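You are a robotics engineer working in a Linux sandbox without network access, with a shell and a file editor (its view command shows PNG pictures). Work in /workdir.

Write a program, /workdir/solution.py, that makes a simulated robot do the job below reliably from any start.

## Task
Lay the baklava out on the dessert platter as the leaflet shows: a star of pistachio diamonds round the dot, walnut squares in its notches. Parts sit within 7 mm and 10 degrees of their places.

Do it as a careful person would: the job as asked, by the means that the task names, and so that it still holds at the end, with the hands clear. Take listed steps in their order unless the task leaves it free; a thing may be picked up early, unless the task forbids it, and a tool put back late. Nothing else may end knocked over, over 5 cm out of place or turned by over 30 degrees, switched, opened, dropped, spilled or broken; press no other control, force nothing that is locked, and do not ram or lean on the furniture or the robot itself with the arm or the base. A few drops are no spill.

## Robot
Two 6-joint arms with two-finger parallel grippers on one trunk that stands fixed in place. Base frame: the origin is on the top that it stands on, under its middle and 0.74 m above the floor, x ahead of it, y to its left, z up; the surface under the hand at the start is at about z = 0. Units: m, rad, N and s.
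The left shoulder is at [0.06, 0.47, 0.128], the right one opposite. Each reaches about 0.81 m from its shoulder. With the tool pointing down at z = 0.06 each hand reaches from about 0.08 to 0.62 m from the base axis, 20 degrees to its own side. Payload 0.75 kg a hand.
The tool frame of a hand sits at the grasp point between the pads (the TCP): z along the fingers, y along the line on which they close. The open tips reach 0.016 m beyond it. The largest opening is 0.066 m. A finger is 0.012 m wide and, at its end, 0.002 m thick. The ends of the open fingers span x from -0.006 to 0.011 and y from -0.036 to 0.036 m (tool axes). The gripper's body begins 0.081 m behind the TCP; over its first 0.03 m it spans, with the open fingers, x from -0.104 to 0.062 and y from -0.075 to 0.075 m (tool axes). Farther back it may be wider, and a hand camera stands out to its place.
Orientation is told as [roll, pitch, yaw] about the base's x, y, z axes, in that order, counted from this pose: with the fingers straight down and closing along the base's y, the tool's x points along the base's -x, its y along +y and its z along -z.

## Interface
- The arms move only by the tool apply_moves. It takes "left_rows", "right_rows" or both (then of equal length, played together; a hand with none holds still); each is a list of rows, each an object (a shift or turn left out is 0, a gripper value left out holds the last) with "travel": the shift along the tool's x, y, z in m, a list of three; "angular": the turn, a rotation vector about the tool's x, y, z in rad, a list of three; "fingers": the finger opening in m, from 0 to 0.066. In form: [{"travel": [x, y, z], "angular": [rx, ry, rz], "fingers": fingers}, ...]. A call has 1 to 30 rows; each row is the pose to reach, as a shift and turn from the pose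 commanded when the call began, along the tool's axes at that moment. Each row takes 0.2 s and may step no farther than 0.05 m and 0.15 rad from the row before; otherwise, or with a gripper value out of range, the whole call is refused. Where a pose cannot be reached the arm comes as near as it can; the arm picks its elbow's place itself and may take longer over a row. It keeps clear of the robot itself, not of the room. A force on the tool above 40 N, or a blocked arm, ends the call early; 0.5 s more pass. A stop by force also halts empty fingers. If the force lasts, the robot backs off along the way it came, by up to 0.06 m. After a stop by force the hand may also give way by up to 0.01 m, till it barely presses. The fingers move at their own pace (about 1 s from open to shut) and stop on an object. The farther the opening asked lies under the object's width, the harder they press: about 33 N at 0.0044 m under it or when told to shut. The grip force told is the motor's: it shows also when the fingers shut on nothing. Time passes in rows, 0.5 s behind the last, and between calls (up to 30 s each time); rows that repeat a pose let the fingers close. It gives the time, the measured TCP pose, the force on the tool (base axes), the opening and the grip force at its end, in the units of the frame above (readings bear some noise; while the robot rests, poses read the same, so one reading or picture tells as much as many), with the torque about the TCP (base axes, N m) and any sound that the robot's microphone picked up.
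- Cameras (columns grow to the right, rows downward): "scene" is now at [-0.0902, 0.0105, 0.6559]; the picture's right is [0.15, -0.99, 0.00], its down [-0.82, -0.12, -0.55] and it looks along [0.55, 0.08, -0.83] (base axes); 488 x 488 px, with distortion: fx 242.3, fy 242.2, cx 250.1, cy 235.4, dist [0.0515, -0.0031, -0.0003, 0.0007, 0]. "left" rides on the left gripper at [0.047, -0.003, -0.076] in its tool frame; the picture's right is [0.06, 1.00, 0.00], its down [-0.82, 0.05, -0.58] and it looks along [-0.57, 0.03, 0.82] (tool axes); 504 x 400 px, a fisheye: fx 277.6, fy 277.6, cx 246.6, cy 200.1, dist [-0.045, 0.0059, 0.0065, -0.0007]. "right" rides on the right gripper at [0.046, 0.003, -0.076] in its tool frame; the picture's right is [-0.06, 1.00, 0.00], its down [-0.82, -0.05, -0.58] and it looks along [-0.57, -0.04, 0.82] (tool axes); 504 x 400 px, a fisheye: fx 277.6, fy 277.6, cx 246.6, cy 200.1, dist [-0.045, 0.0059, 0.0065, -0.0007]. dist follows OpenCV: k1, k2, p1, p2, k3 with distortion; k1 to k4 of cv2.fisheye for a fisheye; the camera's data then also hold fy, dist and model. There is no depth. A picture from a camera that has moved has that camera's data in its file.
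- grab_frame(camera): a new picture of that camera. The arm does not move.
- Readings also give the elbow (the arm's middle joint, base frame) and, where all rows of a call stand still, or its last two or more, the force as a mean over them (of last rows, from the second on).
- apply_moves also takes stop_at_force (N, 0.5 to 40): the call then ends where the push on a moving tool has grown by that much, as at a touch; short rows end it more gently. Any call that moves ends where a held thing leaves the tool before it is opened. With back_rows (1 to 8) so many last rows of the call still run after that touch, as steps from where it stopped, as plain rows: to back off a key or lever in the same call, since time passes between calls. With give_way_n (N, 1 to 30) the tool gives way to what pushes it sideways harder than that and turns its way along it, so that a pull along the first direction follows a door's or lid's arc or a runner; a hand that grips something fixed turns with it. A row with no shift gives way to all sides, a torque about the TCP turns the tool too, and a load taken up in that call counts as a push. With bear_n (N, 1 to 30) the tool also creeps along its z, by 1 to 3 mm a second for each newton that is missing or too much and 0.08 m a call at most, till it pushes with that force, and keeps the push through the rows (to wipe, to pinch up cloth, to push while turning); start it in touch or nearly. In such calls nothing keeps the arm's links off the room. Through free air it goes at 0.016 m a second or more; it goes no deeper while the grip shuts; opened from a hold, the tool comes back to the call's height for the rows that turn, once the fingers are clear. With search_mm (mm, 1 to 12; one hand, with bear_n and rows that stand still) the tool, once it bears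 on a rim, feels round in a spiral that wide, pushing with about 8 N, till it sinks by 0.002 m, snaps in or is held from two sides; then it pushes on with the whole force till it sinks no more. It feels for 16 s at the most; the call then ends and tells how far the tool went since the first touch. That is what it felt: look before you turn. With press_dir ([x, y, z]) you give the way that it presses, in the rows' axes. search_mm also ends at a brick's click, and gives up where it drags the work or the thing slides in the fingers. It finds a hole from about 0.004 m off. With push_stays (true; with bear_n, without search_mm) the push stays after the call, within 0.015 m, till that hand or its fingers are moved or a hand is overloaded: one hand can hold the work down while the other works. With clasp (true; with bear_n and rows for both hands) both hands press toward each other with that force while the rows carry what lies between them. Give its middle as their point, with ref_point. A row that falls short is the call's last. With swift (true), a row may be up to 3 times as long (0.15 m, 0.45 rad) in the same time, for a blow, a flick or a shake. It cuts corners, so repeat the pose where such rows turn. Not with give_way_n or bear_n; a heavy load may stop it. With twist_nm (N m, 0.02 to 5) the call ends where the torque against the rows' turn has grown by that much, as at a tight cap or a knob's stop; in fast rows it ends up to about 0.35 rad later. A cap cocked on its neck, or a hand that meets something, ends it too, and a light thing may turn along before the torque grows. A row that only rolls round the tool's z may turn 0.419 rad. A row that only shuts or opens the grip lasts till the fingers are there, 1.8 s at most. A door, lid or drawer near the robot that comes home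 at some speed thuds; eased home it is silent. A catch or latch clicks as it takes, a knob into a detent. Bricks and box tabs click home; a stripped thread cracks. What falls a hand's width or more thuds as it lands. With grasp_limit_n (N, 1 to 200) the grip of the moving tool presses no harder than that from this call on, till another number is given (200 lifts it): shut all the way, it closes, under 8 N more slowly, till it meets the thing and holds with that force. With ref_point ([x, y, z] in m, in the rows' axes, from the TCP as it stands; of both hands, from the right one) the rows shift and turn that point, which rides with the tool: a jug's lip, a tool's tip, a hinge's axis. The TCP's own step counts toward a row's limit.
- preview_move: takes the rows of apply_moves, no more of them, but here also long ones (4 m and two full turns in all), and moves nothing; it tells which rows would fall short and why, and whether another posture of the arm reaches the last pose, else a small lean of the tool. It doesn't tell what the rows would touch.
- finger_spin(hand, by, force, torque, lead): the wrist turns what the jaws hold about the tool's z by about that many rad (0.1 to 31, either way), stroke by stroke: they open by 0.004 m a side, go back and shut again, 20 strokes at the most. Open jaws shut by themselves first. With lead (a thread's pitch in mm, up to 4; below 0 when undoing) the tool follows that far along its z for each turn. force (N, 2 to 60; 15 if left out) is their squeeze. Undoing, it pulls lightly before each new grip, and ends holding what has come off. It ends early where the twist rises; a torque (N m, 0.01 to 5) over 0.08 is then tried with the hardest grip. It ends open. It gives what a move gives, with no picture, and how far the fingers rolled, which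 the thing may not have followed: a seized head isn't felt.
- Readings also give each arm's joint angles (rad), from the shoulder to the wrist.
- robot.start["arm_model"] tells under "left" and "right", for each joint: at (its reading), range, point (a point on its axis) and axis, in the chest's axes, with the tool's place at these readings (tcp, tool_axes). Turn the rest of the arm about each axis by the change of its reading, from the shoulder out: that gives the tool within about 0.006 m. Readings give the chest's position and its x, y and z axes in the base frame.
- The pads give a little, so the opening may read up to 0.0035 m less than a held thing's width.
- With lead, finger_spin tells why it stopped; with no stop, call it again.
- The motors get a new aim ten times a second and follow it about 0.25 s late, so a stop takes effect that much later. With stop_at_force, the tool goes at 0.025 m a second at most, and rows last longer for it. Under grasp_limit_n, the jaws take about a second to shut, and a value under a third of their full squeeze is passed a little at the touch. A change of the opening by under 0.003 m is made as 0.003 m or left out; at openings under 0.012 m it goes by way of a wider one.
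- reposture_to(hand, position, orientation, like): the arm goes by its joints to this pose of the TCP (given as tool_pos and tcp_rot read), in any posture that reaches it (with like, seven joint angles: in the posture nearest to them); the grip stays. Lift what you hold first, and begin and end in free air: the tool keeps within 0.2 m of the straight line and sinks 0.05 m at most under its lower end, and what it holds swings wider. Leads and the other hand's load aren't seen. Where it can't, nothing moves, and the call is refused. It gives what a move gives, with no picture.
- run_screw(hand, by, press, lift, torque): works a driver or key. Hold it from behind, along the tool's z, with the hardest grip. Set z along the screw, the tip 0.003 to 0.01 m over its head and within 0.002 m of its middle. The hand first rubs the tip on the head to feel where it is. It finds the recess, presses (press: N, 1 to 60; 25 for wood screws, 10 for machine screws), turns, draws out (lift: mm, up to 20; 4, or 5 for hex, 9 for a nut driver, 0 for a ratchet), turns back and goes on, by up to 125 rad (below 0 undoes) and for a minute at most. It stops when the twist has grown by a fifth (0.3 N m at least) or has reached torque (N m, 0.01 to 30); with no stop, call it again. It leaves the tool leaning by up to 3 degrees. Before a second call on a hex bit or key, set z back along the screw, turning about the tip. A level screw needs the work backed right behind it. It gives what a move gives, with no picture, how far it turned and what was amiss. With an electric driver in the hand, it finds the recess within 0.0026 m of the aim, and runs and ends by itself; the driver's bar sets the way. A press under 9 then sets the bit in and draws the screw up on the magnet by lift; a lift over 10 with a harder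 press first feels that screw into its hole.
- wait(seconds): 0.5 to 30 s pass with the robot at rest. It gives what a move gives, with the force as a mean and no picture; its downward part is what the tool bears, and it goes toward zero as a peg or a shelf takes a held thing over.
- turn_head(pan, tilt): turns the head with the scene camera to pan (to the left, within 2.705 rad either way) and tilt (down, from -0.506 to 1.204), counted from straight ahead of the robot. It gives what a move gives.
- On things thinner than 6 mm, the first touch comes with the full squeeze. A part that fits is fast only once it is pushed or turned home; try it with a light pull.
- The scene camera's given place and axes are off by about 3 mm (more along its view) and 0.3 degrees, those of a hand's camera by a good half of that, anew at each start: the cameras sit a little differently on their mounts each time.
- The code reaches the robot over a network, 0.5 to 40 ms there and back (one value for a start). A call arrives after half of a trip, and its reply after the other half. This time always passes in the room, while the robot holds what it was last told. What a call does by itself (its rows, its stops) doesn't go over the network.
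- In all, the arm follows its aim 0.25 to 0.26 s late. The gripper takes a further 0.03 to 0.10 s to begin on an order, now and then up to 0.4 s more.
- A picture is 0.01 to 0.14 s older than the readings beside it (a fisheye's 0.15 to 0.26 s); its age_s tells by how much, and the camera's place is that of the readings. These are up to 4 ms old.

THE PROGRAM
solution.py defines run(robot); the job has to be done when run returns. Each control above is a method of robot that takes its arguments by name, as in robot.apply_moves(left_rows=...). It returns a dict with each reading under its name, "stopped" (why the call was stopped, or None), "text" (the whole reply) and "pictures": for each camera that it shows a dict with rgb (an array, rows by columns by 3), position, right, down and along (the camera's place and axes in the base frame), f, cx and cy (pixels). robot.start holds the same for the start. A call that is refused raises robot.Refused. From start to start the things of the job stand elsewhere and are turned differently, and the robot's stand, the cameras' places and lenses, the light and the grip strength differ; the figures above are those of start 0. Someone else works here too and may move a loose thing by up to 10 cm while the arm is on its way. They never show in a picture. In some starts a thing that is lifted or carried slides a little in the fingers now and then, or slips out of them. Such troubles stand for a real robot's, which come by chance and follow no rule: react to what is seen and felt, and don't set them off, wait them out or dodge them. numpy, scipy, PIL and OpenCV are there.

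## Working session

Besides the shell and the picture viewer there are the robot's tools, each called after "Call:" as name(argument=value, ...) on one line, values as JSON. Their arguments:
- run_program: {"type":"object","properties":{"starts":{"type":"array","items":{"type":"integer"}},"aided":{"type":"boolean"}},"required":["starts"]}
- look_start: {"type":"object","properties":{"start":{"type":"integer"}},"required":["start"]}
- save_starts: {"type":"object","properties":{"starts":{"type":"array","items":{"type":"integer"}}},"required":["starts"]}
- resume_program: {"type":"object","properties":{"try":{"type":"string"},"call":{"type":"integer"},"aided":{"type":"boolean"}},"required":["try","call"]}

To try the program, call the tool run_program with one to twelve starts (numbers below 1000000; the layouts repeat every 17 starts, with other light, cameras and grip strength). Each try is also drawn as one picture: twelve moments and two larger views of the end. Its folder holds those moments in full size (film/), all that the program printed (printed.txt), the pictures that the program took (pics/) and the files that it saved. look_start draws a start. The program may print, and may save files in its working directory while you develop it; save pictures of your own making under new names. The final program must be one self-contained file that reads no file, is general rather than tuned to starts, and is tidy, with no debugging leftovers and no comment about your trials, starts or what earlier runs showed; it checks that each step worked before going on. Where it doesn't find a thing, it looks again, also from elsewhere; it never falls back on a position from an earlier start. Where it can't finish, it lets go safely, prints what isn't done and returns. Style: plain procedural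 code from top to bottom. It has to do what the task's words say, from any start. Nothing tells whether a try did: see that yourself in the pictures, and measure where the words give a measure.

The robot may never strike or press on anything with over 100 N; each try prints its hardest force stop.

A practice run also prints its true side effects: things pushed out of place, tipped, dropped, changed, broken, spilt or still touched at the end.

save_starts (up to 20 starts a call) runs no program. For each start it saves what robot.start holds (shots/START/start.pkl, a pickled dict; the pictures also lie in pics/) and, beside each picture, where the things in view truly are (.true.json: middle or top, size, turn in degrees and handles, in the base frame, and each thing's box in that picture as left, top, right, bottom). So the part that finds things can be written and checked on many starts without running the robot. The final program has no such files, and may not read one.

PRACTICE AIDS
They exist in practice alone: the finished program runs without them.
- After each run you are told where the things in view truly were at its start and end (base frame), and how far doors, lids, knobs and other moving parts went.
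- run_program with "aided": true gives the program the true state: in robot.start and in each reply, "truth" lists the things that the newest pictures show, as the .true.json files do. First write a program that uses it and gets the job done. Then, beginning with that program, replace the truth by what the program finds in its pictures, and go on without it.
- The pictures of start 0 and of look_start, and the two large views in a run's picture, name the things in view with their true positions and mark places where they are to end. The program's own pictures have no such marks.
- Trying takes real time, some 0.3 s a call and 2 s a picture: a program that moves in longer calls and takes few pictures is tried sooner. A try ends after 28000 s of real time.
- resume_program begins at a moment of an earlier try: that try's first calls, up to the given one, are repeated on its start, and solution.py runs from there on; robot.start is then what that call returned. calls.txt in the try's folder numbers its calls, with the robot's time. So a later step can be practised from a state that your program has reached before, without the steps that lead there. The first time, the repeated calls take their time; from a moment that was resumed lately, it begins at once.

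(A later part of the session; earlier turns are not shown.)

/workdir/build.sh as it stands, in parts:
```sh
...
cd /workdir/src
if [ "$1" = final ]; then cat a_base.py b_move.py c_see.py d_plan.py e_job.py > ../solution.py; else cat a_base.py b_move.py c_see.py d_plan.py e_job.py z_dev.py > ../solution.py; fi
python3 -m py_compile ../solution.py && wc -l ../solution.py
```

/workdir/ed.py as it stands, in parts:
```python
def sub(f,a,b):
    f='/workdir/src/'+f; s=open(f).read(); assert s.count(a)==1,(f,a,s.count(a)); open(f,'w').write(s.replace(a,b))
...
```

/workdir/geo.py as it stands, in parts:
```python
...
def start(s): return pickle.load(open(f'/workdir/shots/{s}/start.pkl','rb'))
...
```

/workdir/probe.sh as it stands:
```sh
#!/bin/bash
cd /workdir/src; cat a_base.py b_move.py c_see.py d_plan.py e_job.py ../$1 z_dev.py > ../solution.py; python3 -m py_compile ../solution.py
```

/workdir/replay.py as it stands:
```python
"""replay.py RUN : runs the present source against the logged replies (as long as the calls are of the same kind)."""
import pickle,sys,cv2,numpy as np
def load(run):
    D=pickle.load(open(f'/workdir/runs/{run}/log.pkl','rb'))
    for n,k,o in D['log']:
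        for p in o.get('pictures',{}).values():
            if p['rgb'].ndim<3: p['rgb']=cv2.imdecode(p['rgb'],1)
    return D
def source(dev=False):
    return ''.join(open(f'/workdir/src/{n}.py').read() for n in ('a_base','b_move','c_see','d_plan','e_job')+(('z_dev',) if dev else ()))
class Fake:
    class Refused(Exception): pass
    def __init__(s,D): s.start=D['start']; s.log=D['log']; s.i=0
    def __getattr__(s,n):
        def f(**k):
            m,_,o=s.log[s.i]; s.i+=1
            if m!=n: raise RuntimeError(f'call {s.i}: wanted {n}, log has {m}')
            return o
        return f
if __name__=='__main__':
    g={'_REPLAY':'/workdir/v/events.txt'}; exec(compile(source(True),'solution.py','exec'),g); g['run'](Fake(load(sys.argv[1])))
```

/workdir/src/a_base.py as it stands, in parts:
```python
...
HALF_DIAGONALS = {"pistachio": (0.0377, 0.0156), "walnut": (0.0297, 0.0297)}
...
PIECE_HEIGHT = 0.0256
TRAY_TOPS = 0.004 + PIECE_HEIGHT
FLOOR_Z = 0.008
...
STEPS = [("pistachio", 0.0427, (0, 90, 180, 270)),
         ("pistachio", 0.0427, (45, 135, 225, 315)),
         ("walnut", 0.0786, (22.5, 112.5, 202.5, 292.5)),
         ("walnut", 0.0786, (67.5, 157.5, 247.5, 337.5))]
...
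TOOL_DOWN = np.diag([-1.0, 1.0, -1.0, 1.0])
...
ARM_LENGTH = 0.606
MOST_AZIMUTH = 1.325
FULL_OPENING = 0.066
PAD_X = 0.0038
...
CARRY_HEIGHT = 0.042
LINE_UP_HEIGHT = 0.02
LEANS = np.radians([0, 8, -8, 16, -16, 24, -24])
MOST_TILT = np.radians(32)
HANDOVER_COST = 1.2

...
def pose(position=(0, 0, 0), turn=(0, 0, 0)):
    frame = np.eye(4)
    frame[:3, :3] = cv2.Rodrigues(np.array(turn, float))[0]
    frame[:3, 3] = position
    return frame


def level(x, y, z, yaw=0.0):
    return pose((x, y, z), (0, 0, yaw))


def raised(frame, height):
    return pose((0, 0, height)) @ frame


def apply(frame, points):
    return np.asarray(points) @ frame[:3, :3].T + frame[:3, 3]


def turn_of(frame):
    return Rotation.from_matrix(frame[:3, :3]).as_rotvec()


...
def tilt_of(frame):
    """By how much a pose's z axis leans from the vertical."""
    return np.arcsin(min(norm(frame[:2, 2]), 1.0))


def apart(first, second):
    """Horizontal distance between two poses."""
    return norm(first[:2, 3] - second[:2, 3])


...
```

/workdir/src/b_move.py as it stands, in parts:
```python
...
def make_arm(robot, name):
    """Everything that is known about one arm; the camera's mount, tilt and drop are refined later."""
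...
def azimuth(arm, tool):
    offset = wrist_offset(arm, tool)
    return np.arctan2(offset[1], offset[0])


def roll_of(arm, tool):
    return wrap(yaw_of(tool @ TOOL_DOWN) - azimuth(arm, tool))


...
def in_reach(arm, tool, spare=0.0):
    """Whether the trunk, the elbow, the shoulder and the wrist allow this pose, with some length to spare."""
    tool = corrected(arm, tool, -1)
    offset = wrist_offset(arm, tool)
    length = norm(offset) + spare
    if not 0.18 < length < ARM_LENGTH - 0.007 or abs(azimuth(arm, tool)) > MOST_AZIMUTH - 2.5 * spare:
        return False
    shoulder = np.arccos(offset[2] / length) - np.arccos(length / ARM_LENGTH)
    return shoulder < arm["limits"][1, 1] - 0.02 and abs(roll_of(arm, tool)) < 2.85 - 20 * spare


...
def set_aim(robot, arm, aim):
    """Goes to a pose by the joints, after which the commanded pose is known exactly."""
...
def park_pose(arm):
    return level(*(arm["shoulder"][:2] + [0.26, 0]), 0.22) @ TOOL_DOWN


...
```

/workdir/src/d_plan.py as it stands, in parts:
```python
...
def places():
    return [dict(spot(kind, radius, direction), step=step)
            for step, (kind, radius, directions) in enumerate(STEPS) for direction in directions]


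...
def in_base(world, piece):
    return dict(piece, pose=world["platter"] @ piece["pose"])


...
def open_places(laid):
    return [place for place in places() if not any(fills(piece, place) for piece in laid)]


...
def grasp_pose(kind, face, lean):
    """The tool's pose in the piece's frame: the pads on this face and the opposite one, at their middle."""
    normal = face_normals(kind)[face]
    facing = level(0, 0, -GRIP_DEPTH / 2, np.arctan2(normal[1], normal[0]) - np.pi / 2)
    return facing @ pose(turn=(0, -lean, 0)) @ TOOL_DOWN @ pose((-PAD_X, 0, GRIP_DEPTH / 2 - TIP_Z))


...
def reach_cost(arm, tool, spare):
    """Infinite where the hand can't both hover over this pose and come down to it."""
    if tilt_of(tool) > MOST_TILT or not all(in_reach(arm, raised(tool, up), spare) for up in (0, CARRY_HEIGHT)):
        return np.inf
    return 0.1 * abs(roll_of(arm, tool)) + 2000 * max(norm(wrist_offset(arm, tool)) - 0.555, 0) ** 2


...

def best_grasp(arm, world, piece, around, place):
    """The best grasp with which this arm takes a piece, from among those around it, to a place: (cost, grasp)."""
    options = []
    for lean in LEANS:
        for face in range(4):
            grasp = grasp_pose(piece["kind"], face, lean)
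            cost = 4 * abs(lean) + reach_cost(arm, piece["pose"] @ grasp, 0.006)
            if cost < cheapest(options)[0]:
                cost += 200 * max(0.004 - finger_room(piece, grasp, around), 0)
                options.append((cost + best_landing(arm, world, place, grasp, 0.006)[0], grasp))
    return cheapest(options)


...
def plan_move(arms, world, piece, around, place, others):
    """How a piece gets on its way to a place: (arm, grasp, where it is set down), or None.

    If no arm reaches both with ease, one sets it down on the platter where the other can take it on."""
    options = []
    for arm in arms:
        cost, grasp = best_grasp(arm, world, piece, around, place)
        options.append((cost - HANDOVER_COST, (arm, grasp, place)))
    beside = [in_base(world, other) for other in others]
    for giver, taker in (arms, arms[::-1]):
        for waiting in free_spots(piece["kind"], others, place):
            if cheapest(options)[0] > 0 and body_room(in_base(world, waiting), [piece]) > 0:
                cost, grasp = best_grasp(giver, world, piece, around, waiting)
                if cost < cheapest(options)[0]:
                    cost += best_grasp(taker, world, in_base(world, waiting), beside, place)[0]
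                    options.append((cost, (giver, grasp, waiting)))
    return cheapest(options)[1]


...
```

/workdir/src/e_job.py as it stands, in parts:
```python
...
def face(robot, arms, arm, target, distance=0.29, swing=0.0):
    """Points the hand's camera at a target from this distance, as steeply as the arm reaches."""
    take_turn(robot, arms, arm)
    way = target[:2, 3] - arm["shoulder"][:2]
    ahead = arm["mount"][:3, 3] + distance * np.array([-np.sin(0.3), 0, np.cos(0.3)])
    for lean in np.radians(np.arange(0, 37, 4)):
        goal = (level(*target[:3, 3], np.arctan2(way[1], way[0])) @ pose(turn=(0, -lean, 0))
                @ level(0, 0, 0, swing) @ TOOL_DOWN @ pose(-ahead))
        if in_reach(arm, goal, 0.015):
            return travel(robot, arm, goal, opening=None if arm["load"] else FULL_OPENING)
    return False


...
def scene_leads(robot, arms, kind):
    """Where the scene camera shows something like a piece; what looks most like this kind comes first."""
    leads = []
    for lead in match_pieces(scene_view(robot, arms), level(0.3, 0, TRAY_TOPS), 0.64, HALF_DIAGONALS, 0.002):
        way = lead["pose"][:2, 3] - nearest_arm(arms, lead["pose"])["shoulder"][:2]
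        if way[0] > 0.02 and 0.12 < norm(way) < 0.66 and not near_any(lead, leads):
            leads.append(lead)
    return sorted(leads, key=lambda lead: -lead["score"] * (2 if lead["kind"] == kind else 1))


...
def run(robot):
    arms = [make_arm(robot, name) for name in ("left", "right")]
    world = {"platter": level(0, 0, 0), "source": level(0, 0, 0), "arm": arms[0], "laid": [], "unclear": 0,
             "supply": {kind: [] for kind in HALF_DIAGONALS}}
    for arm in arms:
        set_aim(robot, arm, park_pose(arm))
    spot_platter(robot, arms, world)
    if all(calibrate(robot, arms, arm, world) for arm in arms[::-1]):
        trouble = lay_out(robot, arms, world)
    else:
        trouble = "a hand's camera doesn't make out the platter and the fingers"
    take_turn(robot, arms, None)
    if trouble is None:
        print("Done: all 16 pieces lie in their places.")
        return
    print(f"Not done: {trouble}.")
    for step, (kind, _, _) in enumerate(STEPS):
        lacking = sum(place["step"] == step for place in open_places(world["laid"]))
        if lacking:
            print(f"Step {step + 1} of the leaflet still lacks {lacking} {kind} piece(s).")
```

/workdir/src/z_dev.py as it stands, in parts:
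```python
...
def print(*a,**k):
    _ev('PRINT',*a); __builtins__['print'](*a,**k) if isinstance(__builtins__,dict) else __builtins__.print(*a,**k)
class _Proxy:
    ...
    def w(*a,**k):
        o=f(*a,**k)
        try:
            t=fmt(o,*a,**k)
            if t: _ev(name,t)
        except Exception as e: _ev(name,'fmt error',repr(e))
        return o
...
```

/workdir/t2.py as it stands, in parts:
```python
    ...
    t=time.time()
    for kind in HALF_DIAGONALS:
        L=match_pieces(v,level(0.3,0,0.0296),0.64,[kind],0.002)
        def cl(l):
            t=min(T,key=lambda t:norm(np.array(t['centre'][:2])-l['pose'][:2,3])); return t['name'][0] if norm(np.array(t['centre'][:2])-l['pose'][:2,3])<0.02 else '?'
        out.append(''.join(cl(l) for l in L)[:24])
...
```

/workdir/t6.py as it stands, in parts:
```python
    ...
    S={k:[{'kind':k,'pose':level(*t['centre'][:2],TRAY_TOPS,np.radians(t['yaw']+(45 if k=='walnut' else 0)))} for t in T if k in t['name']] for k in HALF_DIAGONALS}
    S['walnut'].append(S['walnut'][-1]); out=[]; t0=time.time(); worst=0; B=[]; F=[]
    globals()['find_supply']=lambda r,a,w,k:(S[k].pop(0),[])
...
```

```bash
cd /workdir && python3 - <<'E'
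from views import *
import json
exec(source())
np.set_printoptions(precision=3,suppress=True,linewidth=200)
s=4
rb=Fake(dict(start=pickle.load(open(f'shots/{s}/start.pkl','rb')),log=[])); T=json.load(open(f'shots/{s}/pics/000_scene.true.json'))['things']
arms=[make_arm(rb,h) for h in ('left','right')]
print(arms[0]['limits'].T)
for t in T: print(t['name'],t['centre'],t['yaw'],end=' | ')
print()
for t in T:
    if 'pist' in t['name'] and t['centre'][0]<0.1:
        P=level(*t['centre'][:2],TRAY_TOPS,np.radians(t['yaw']))
        for f in range(4):
            print(t['centre'],f,[(l,round(float(azimuth(arms[0],P@grasp_pose('pistachio',f,np.radians(l)))),2),round(float(roll_of(arms[0],P@grasp_pose('pistachio',f,np.radians(l)))),1)) for l in (-40,-32,-24,24,32,40)])
E
ls shots/4/pics
```

```text
[[-3.054 -1.815  0.035 -3.054 -1.833 -3.054]
 [ 3.054  1.222  3.107  3.054  2.199  3.054]]
dessert platter [0.335, -0.1, 0.008] -93.0 | pistachio baklava [0.088, 0.255, 0.018] -91.0 | pistachio baklava [0.083, 0.15, 0.018] -92.0 | pistachio baklava [0.159, 0.256, 0.018] -96.0 | pistachio baklava [0.159, 0.146, 0.018] -94.0 | pistachio baklava [0.237, 0.254, 0.018] -87.0 | pistachio baklava [0.232, 0.145, 0.018] -91.0 | pistachio baklava [0.307, 0.252, 0.018] -91.0 | pistachio baklava [0.308, 0.146, 0.018] -95.0 | walnut baklava [0.223, -0.349, 0.018] -91.0 | walnut baklava [0.226, -0.432, 0.018] -93.0 | walnut baklava [0.294, -0.347, 0.018] -88.0 | walnut baklava [0.297, -0.429, 0.018] -90.0 | walnut baklava [0.369, -0.346, 0.018] -92.0 | walnut baklava [0.372, -0.428, 0.018] -85.0 | walnut baklava [0.443, -0.341, 0.018] -85.0 | 
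[0.088, 0.255, 0.018] 0 [(-40, -1.65, -0.3), (-32, -1.63, -0.4), (-24, -1.6, -0.4), (24, -1.16, -0.8), (32, -1.01, -1.0), (40, -0.85, -1.1)]
[0.088, 0.255, 0.018] 1 [(-40, -1.35, 0.1), (-32, -1.36, 0.2), (-24, -1.37, 0.2), (24, -1.59, 0.4), (32, -1.68, 0.5), (40, -1.8, 0.6)]
[0.088, 0.255, 0.018] 2 [(-40, -0.8, 2.0), (-32, -0.97, 2.1), (-24, -1.12, 2.3), (24, -1.59, 2.7), (32, -1.62, 2.8), (40, -1.65, 2.8)]
[0.088, 0.255, 0.018] 3 [(-40, -1.84, -2.5), (-32, -1.7, -2.6), (-24, -1.61, -2.7), (24, -1.37, -3.0), (32, -1.36, -3.0), (40, -1.35, -3.0)]
[0.083, 0.15, 0.018] 0 [(-40, -1.65, -0.3), (-32, -1.63, -0.4), (-24, -1.61, -0.4), (24, -1.34, -0.7), (32, -1.27, -0.7), (40, -1.19, -0.8)]
[0.083, 0.15, 0.018] 1 [(-40, -1.41, 0.2), (-32, -1.42, 0.2), (-24, -1.44, 0.2), (24, -1.6, 0.4), (32, -1.64, 0.4), (40, -1.69, 0.5)]
[0.083, 0.15, 0.018] 2 [(-40, -1.17, 2.3), (-32, -1.25, 2.4), (-24, -1.32, 2.5), (24, -1.6, 2.7), (32, -1.62, 2.8), (40, -1.64, 2.8)]
[0.083, 0.15, 0.018] 3 [(-40, -1.71, -2.6), (-32, -1.65, -2.7), (-24, -1.61, -2.7), (24, -1.44, -2.9), (32, -1.43, -2.9), (40, -1.42, -2.9)]
000_left.json
000_left.png
000_left.true.json
000_right.json
000_right.png
000_right.true.json
000_scene.json
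000_scene.png
000_scene.true.json
```

View /workdir/shots/4/pics/000_scene.png

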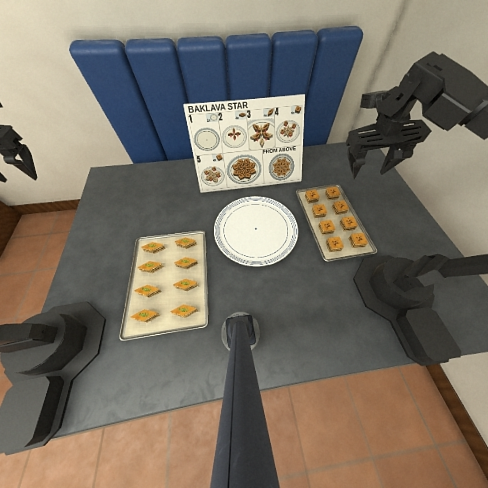

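```bash
cd /workdir && cat > p7.py <<'E'

def run(robot):
    arms = [make_arm(robot, name) for name in ("left", "right")]
    for arm in arms:
        set_aim(robot, arm, park_pose(arm))
    arm = arms[0]
    P = level(0.083, 0.15, TRAY_TOPS, np.radians(-92))
    goals = [("doc", level(0.075, 0.027, 0.06, -1.5) @ TOOL_DOWN), ("doc0", level(0.075, 0.027, 0.06, 0) @ TOOL_DOWN), ("doc .12", level(0.12, 0.044, 0.06, -1.5) @ TOOL_DOWN)]
    goals += [(f"f{f} l{l}", P @ grasp_pose("pistachio", f, np.radians(l))) for f, l in ((0, 0), (1, 0), (0, 16), (0, 24), (0, 28), (0, 32), (0, 40))]
    goals += [(f"out {a}", level(0.06 + 0.3 * np.cos(a), 0.47 + 0.3 * np.sin(a), 0.06, a) @ TOOL_DOWN) for a in (1.2, 1.5, 2.0)]
    for name, goal in goals:
        step = inv(arm["aim"]) @ goal
        print(name, round(azimuth(arm, goal), 3), robot.preview_move(left_rows=[{"travel": step[:3, 3].tolist(), "angular": turn_of(step).tolist()}])["text"][:330])
E
./probe.sh p7.py
```

```text
(no output)
```

Call:
run_program(starts=[4], aided=true)

```text
start 4: the program ran to its end; ended at 3 s after 15 calls; force stops 0; side effects: none; picture: runs/022_start4/film.png
truly, at the start (base frame, m): dessert platter middle [0.335, -0.1, 0.008], turned -93.0 degrees; pistachio baklava middle [0.088, 0.255, 0.018], turned -91.0 degrees; pistachio baklava middle [0.083, 0.15, 0.018], turned -92.0 degrees; pistachio baklava middle [0.159, 0.256, 0.018], turned -96.0 degrees; pistachio baklava middle [0.159, 0.146, 0.018], turned -94.0 degrees; pistachio baklava middle [0.237, 0.254, 0.018], turned -87.0 degrees; pistachio baklava middle [0.232, 0.145, 0.018], turned -91.0 degrees; pistachio baklava middle [0.307, 0.252, 0.018], turned -91.0 degrees; pistachio baklava middle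 [0.308, 0.146, 0.018], turned -95.0 degrees; walnut baklava middle [0.223, -0.349, 0.018], turned -91.0 degrees; walnut baklava middle [0.226, -0.432, 0.018], turned -93.0 degrees; walnut baklava middle [0.294, -0.347, 0.018], turned -88.0 degrees; walnut baklava middle [0.297, -0.429, 0.018], turned -90.0 degrees; walnut baklava middle [0.369, -0.346, 0.018], turned -92.0 degrees; walnut baklava middle [0.372, -0.428, 0.018], turned -85.0 degrees; walnut baklava middle [0.443, -0.341, 0.018], turned -85.0 degrees
truly, at the end (base frame, m): dessert platter middle [0.335, -0.1, 0.008], turned -93.0 degrees; pistachio baklava middle [0.088, 0.255, 0.018], turned -91.0 degrees; pistachio baklava middle [0.083, 0.15, 0.018], turned -92.0 degrees; pistachio baklava middle [0.159, 0.256, 0.018], turned -96.0 degrees; pistachio baklava middle [0.159, 0.146, 0.018], turned -94.0 degrees; pistachio baklava middle [0.237, 0.254, 0.018], turned -87.0 degrees; pistachio baklava middle [0.232, 0.145, 0.018], turned -91.0 degrees; pistachio baklava middle [0.307, 0.252, 0.018], turned -91.0 degrees; pistachio baklava middle [0.308, 0.146, 0.018], turned -95.0 degrees; walnut baklava middle [0.223, -0.349, 0.018], turned -91.0 degrees; walnut baklava middle [0.226, -0.432, 0.018], turned -93.0 degrees; walnut baklava middle [0.294, -0.347, 0.018], turned -88.0 degrees; walnut baklava middle [0.297, -0.429, 0.018], turned -90.0 degrees; walnut baklava middle [0.369, -0.346, 0.018], turned -92.0 degrees; walnut baklava middle [0.372, -0.428, 0.018], turned -85.0 degrees; walnut baklava middle [0.443, -0.341, 0.018], turned -85.0 degrees
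doc -1.537 left hand would fall short: row 1 (row 1: the arm would meet the robot's body; short by 0.136 m and 0.384 rad; no clear posture reaches the last pose from here; it does with the tool turned by [-0.035, 0.524, 0.0] rad about the base axes)
doc0 -1.537 left hand would fall short: row 1 (row 1: the arm would meet the robot's body; short by 0.136 m and 0.0 rad; no clear posture reaches the last pose from here; it does with the tool turned by [0.0, 0.524, 0.0] rad about the base axes)
doc .12 -1.431 left hand would fall short: row 1 (row 1: the arm would meet the robot's body; short by 0.067 m and 0.209 rad; no clear posture reaches the last pose from here; it does with the tool turned by [-0.017, 0.262, 0.0] rad about the base axes)
f0 l0 -1.505 left hand would fall short: row 1 (row 1: the arm would meet the robot's body; short by 0.077 m and 0.349 rad; no clear posture reaches the last pose from here; it does with the tool turned by [0.209, 0.471, 0.0] rad about the base axes)
f1 l0 -1.496 left hand would fall short: row 1 (row 1: the arm would meet the robot's body; short by 0.074 m and 0.209 rad; no clear posture reaches the last pose from here; it does with the tool turned by [-0.087, 0.244, 0.0] rad about the base axes)
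f0 l16 -1.403 left hand would fall short: row 1 (row 1: the arm would meet the robot's body; short by 0.033 m and 0.157 rad; no clear posture reaches the last pose from here; it does with the tool turned by [0.105, 0.227, -0.07] rad about the base axes)
f0 l24 -1.34 every row is in reach
f0 l28 -1.306 every row is in reach
f0 l32 -1.27 every row is in reach
f0 l40 -1.194 every row is in reach
out 1.2 1.2 left hand would fall short: row 1 (row 1: the arm would meet the robot's body; short by 0.023 m and 0.087 rad; no clear posture reaches the last pose from here; it does with the tool turned by [-0.105, 0.244, 0.0] rad about the base axes)
out 1.5 1.5 left hand would fall short: row 1 (row 1: the arm would meet the robot's body; short by 0.128 m and 0.471 rad; no clear posture reaches the last pose from here)
out 2.0 2.0 left hand would fall short: row 1 (row 1: the arm would meet the robot's body; short by 0.244 m and 0.977 rad; no clear posture reaches the last pose from here)
calls 15 pics 0 sim 2.6 cpu 0 stops []
```

```bash
cd /workdir && python3 - <<'E'
from ed import *
sub('a_base.py','''MOST_AZIMUTH = 1.325
''','''SWING_RANGE = (-1.05, 1.325)
''')
sub('b_move.py','''    if not 0.18 < length < ARM_LENGTH - 0.007 or abs(azimuth(arm, tool)) > MOST_AZIMUTH - 2.5 * spare:
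''','''    inward = -np.sign(arm["shoulder"][1]) * azimuth(arm, tool) + 2.5 * spare
    if not (0.18 < length < ARM_LENGTH - 0.007 and SWING_RANGE[0] < inward < SWING_RANGE[1]):
''')
sub('a_base.py','''LEANS = np.radians([0, 8, -8, 16, -16, 24, -24])
MOST_TILT = np.radians(32)
''','''LEANS = np.radians([0, 8, -8, 16, -16, 24, -24, 32, -32, 40, -40])
BODY_CORNERS = [(x, y, -0.081) for x in (-0.104, 0.085) for y in (-0.075, 0.075)]
''')
sub('d_plan.py','''    if tilt_of(tool) > MOST_TILT or not all(in_reach(arm, raised(tool, up), spare) for up in (0, CARRY_HEIGHT)):
        return np.inf
''','''    if apply(tool, BODY_CORNERS)[:, 2].min() < FLOOR_Z + PIECE_HEIGHT + 0.008:
        return np.inf
    if not (in_reach(arm, tool, spare) and in_reach(arm, raised(tool, CARRY_HEIGHT), spare)):
        return np.inf
''')
sub('d_plan.py','''    """Infinite where the hand can't both hover over this pose and come down to it."""''','''    """Infinite where the hand can't both hover over this pose and come down to it, clear of the pieces."""''')
sub('d_plan.py','''    If no arm reaches both with ease, one sets it down on the platter where the other can take it on."""''','''    If no grasp reaches both with ease, it is first set down on the platter, to be taken anew from there."""''')
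sub('d_plan.py','''    for giver, taker in (arms, arms[::-1]):
''','''    for giver in arms:
''')
sub('d_plan.py','''                    cost += best_grasp(taker, world, in_base(world, waiting), beside, place)[0]
''','''                    cost += min(best_grasp(taker, world, in_base(world, waiting), beside, place)[0] for taker in arms)
''')
sub('e_job.py','''    for lean in np.radians(np.arange(0, 37, 4)):
        goal = (level(*target[:3, 3], np.arctan2(way[1], way[0])) @ pose(turn=(0, -lean, 0))
                @ level(0, 0, 0, swing) @ TOOL_DOWN @ pose(-ahead))
''','''    leans = np.radians(np.arange(0, 37, 4))[:, None]
    for lean in np.vstack([leans * axis for axis in ((0, -1, 0), (1, 0, 0), (-1, 0, 0))]):
        goal = (level(*target[:3, 3], np.arctan2(way[1], way[0])) @ pose(turn=lean)
                @ level(0, 0, 0, swing) @ TOOL_DOWN @ pose(-ahead))
''')
sub('e_job.py','way[0] > 0.02 and','way[0] > -0.02 and')
sub('e_job.py','''    for step, (kind, _, _) in enumerate(STEPS):
        lacking = sum(place["step"] == step for place in open_places(world["laid"]))
        if lacking:
            print(f"Step {step + 1} of the leaflet still lacks {lacking} {kind} piece(s).")
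''','''    for kind in HALF_DIAGONALS:
        lacking = sum(place["kind"] == kind for place in open_places(world["laid"]))
        print(f"{lacking} of the 8 {kind} pieces are not in their places.")
''')
s=open('t6.py').read()
s=s.replace("    S['walnut'].append","    for k in S: S[k].sort(key=lambda p:apart(p['pose'],w['platter']))\n    S['walnut'].append")
open('t6.py','w').write(s)
E
./build.sh; (timeout 550 python3 t6.py 0 > v/o1.txt 2>&1 & timeout 550 python3 t6.py 1 > v/o2.txt 2>&1; wait); cat v/o1.txt v/o2.txt | sed 's/([-0-9.]*)//g' | cut -c1-170
```

```text
1493 ../solution.py
0 l0 l0 l0 l0 l0 l0 l0 l0 r0> l0 r0> l0 r0 r0 r0> l0 r8 r-16 r0 worst 2.5 body 4.6 finger 0.1 1.4
2 l0> r0 l0> r-8 l0> r0 l-8 l0> r0 l0> r0 l0> r-8 l-8 r-8 r-16 r0 r0 r-24 r0 r-8 r0 worst 2.5 body 4.6 finger -0.3 2.8
4 l0> r0 l0> r0 l0> r0 l-16 l-40 l0> r0 l0> r0 l-16 r0 r0 r0 r0 r0 r0 r0 r0 worst 2.5 body 4.6 finger -4.5 2.0
6 l0 l0 l0 l0 l0 l0 l0 l0 r0> l0 r0> l0 r0 r-8 r0> l-8 r16 r-24 r0 worst 2.5 body 4.6 finger -0.4 1.5
8 l0> r0 l0> r0 l0> r0 l-16 l0> r0 l0> r0 l0> r0 l-16 r0 r0 r0 r0 r0 r0 r0 r0 worst 2.5 body 4.6 finger 0.0 2.5
10 l0> r0 l0> r0 l0> r0 l-8 l0> r0 l0> r0 l0> r0 l-8 r-8 r-16 r0 r0 r-16 r0 r0 r0 worst 2.5 body 4.6 finger 0.2 2.2
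12 l0> r0 l8 l0> r0 l-8 l0> r0 l0> r0 l16 l0 r-8 r-16 r0 r0 r-16 r0 r0 r0 worst 2.5 body 4.6 finger 0.0 2.0
14 l-8 l0 l-8 l0 l0 l-8 l0 l0 r0> l0 r0> l-8 r-8 r-8 r0> l-16 r-32 r-24 r0 worst 2.5 body 4.6 finger -1.1 1.6
16 l0> r0 l8 l0> r0 l0 l0> r0 l0> r0 l-16 l0 r0 r-8 r0 r0 r8 r0 r0 r0 worst 2.5 body 4.6 finger 0.0 1.8
1 l-16 l0 l8 l0 l-16 l8 l0 l0 r0 r0 r0 r0 r-8 r0 r0 r0 worst 2.1 body 4.6 finger -0.0 0.9
3 l0 l0 l0 l0 l0 l0 l0 l0 r0> l0 r0> l0 r-16 r-16 r0> l0 r0> l0 r0> l0 r-8 worst 2.5 body 4.6 finger 0.1 1.9
5 l0 l0 l0 l0 l0 l0 l0 l0 r-8> l0 r-8> l0 r-16 r-24 r-8> l0 r-8> l0 r-8> l-8 r-16 worst 2.5 body 4.6 finger -0.4 1.9
7 l-8 l0 l-8 l0 l0 l-8 l0 l0 r0> l0 r0> l-8 r-16 r-8 r0> l-16 r24 r-32 r0 worst 2.5 body 4.6 finger -1.1 1.8
9 l-8 l0 l0 l0 l0 l-8 l0 l0 r-8 r-8 r0 r0 r0> l0 r0 r0 r0 worst 2.5 body 4.6 finger 0.4 0.8
11 l-16> r0 l-16> r0 l-16> r0 l-24 l-16> r0 l-16> r0 l-16> r0 l-24 r0 r8 r0 r0 r8 r0 r0 r0 worst 2.5 body 4.6 finger -0.5 2.6
13 l-8 l0 l0 l0 l0 l-8 l0 l0 r0> l0 r0> l0 r-8 r0 r0> l-16 r16 r24 r0 worst 2.5 body 4.6 finger -0.4 1.6
15 l-16 l0 l8 l0 l-16 l-8 l0 l0 r0> l0 r-24 r0 r0 r-8> l0 r0 r8 r0 worst 2.5 body 4.6 finger -0.3 1.5
```

```bash
cd /workdir && python3 - <<'E'
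from ed import *
sub('a_base.py','''LEANS = np.radians([0, 8, -8, 16, -16, 24, -24, 32, -32, 40, -40])
''','''LEANS = np.radians([0, 8, -8, 16, -16, 24, -24])
ALL_LEANS = np.r_[LEANS, np.radians([32, -32, 40, -40])]
''')
sub('d_plan.py','def best_grasp(arm, world, piece, around, place):','def best_grasp(arm, world, piece, around, place, leans=LEANS):')
sub('d_plan.py','    for lean in LEANS:','    for lean in leans:')
sub('d_plan.py','best_grasp(giver, world, piece, around, waiting)','best_grasp(giver, world, piece, around, waiting, ALL_LEANS)')
E
./build.sh; (timeout 550 python3 t6.py 0 > v/o1.txt 2>&1 & timeout 550 python3 t6.py 1 > v/o2.txt 2>&1; wait); cat v/o1.txt v/o2.txt | sed 's/([-0-9.]*)//g' | cut -c1-170 | egrep '^(4|14|7) |NONE|rror'
```

```text
1494 ../solution.py
4 l0> r0 l0> r0 l0> r0 l-16 l-32> r0 l0> r0 l0> r0 l-16 r0 r0 r0 r0 r0 r0 r0 r0 worst 2.5 body 4.6 finger 0.0 1.7
14 l-8 l0 l-8 l0 l0 l-8 l0 l0 r0> l0 r0> l-8 r-8 r-8 r0> l-16 r24 r-24 r0 worst 2.5 body 4.6 finger -0.4 1.4
7 l-8 l0 l-8 l0 l0 l-8 l0 l0 r0> l0 r0> l-8 r-16 r-8 r0> l-16 r24 r0> l-16 r0 worst 2.5 body 4.6 finger -0.4 1.6
```

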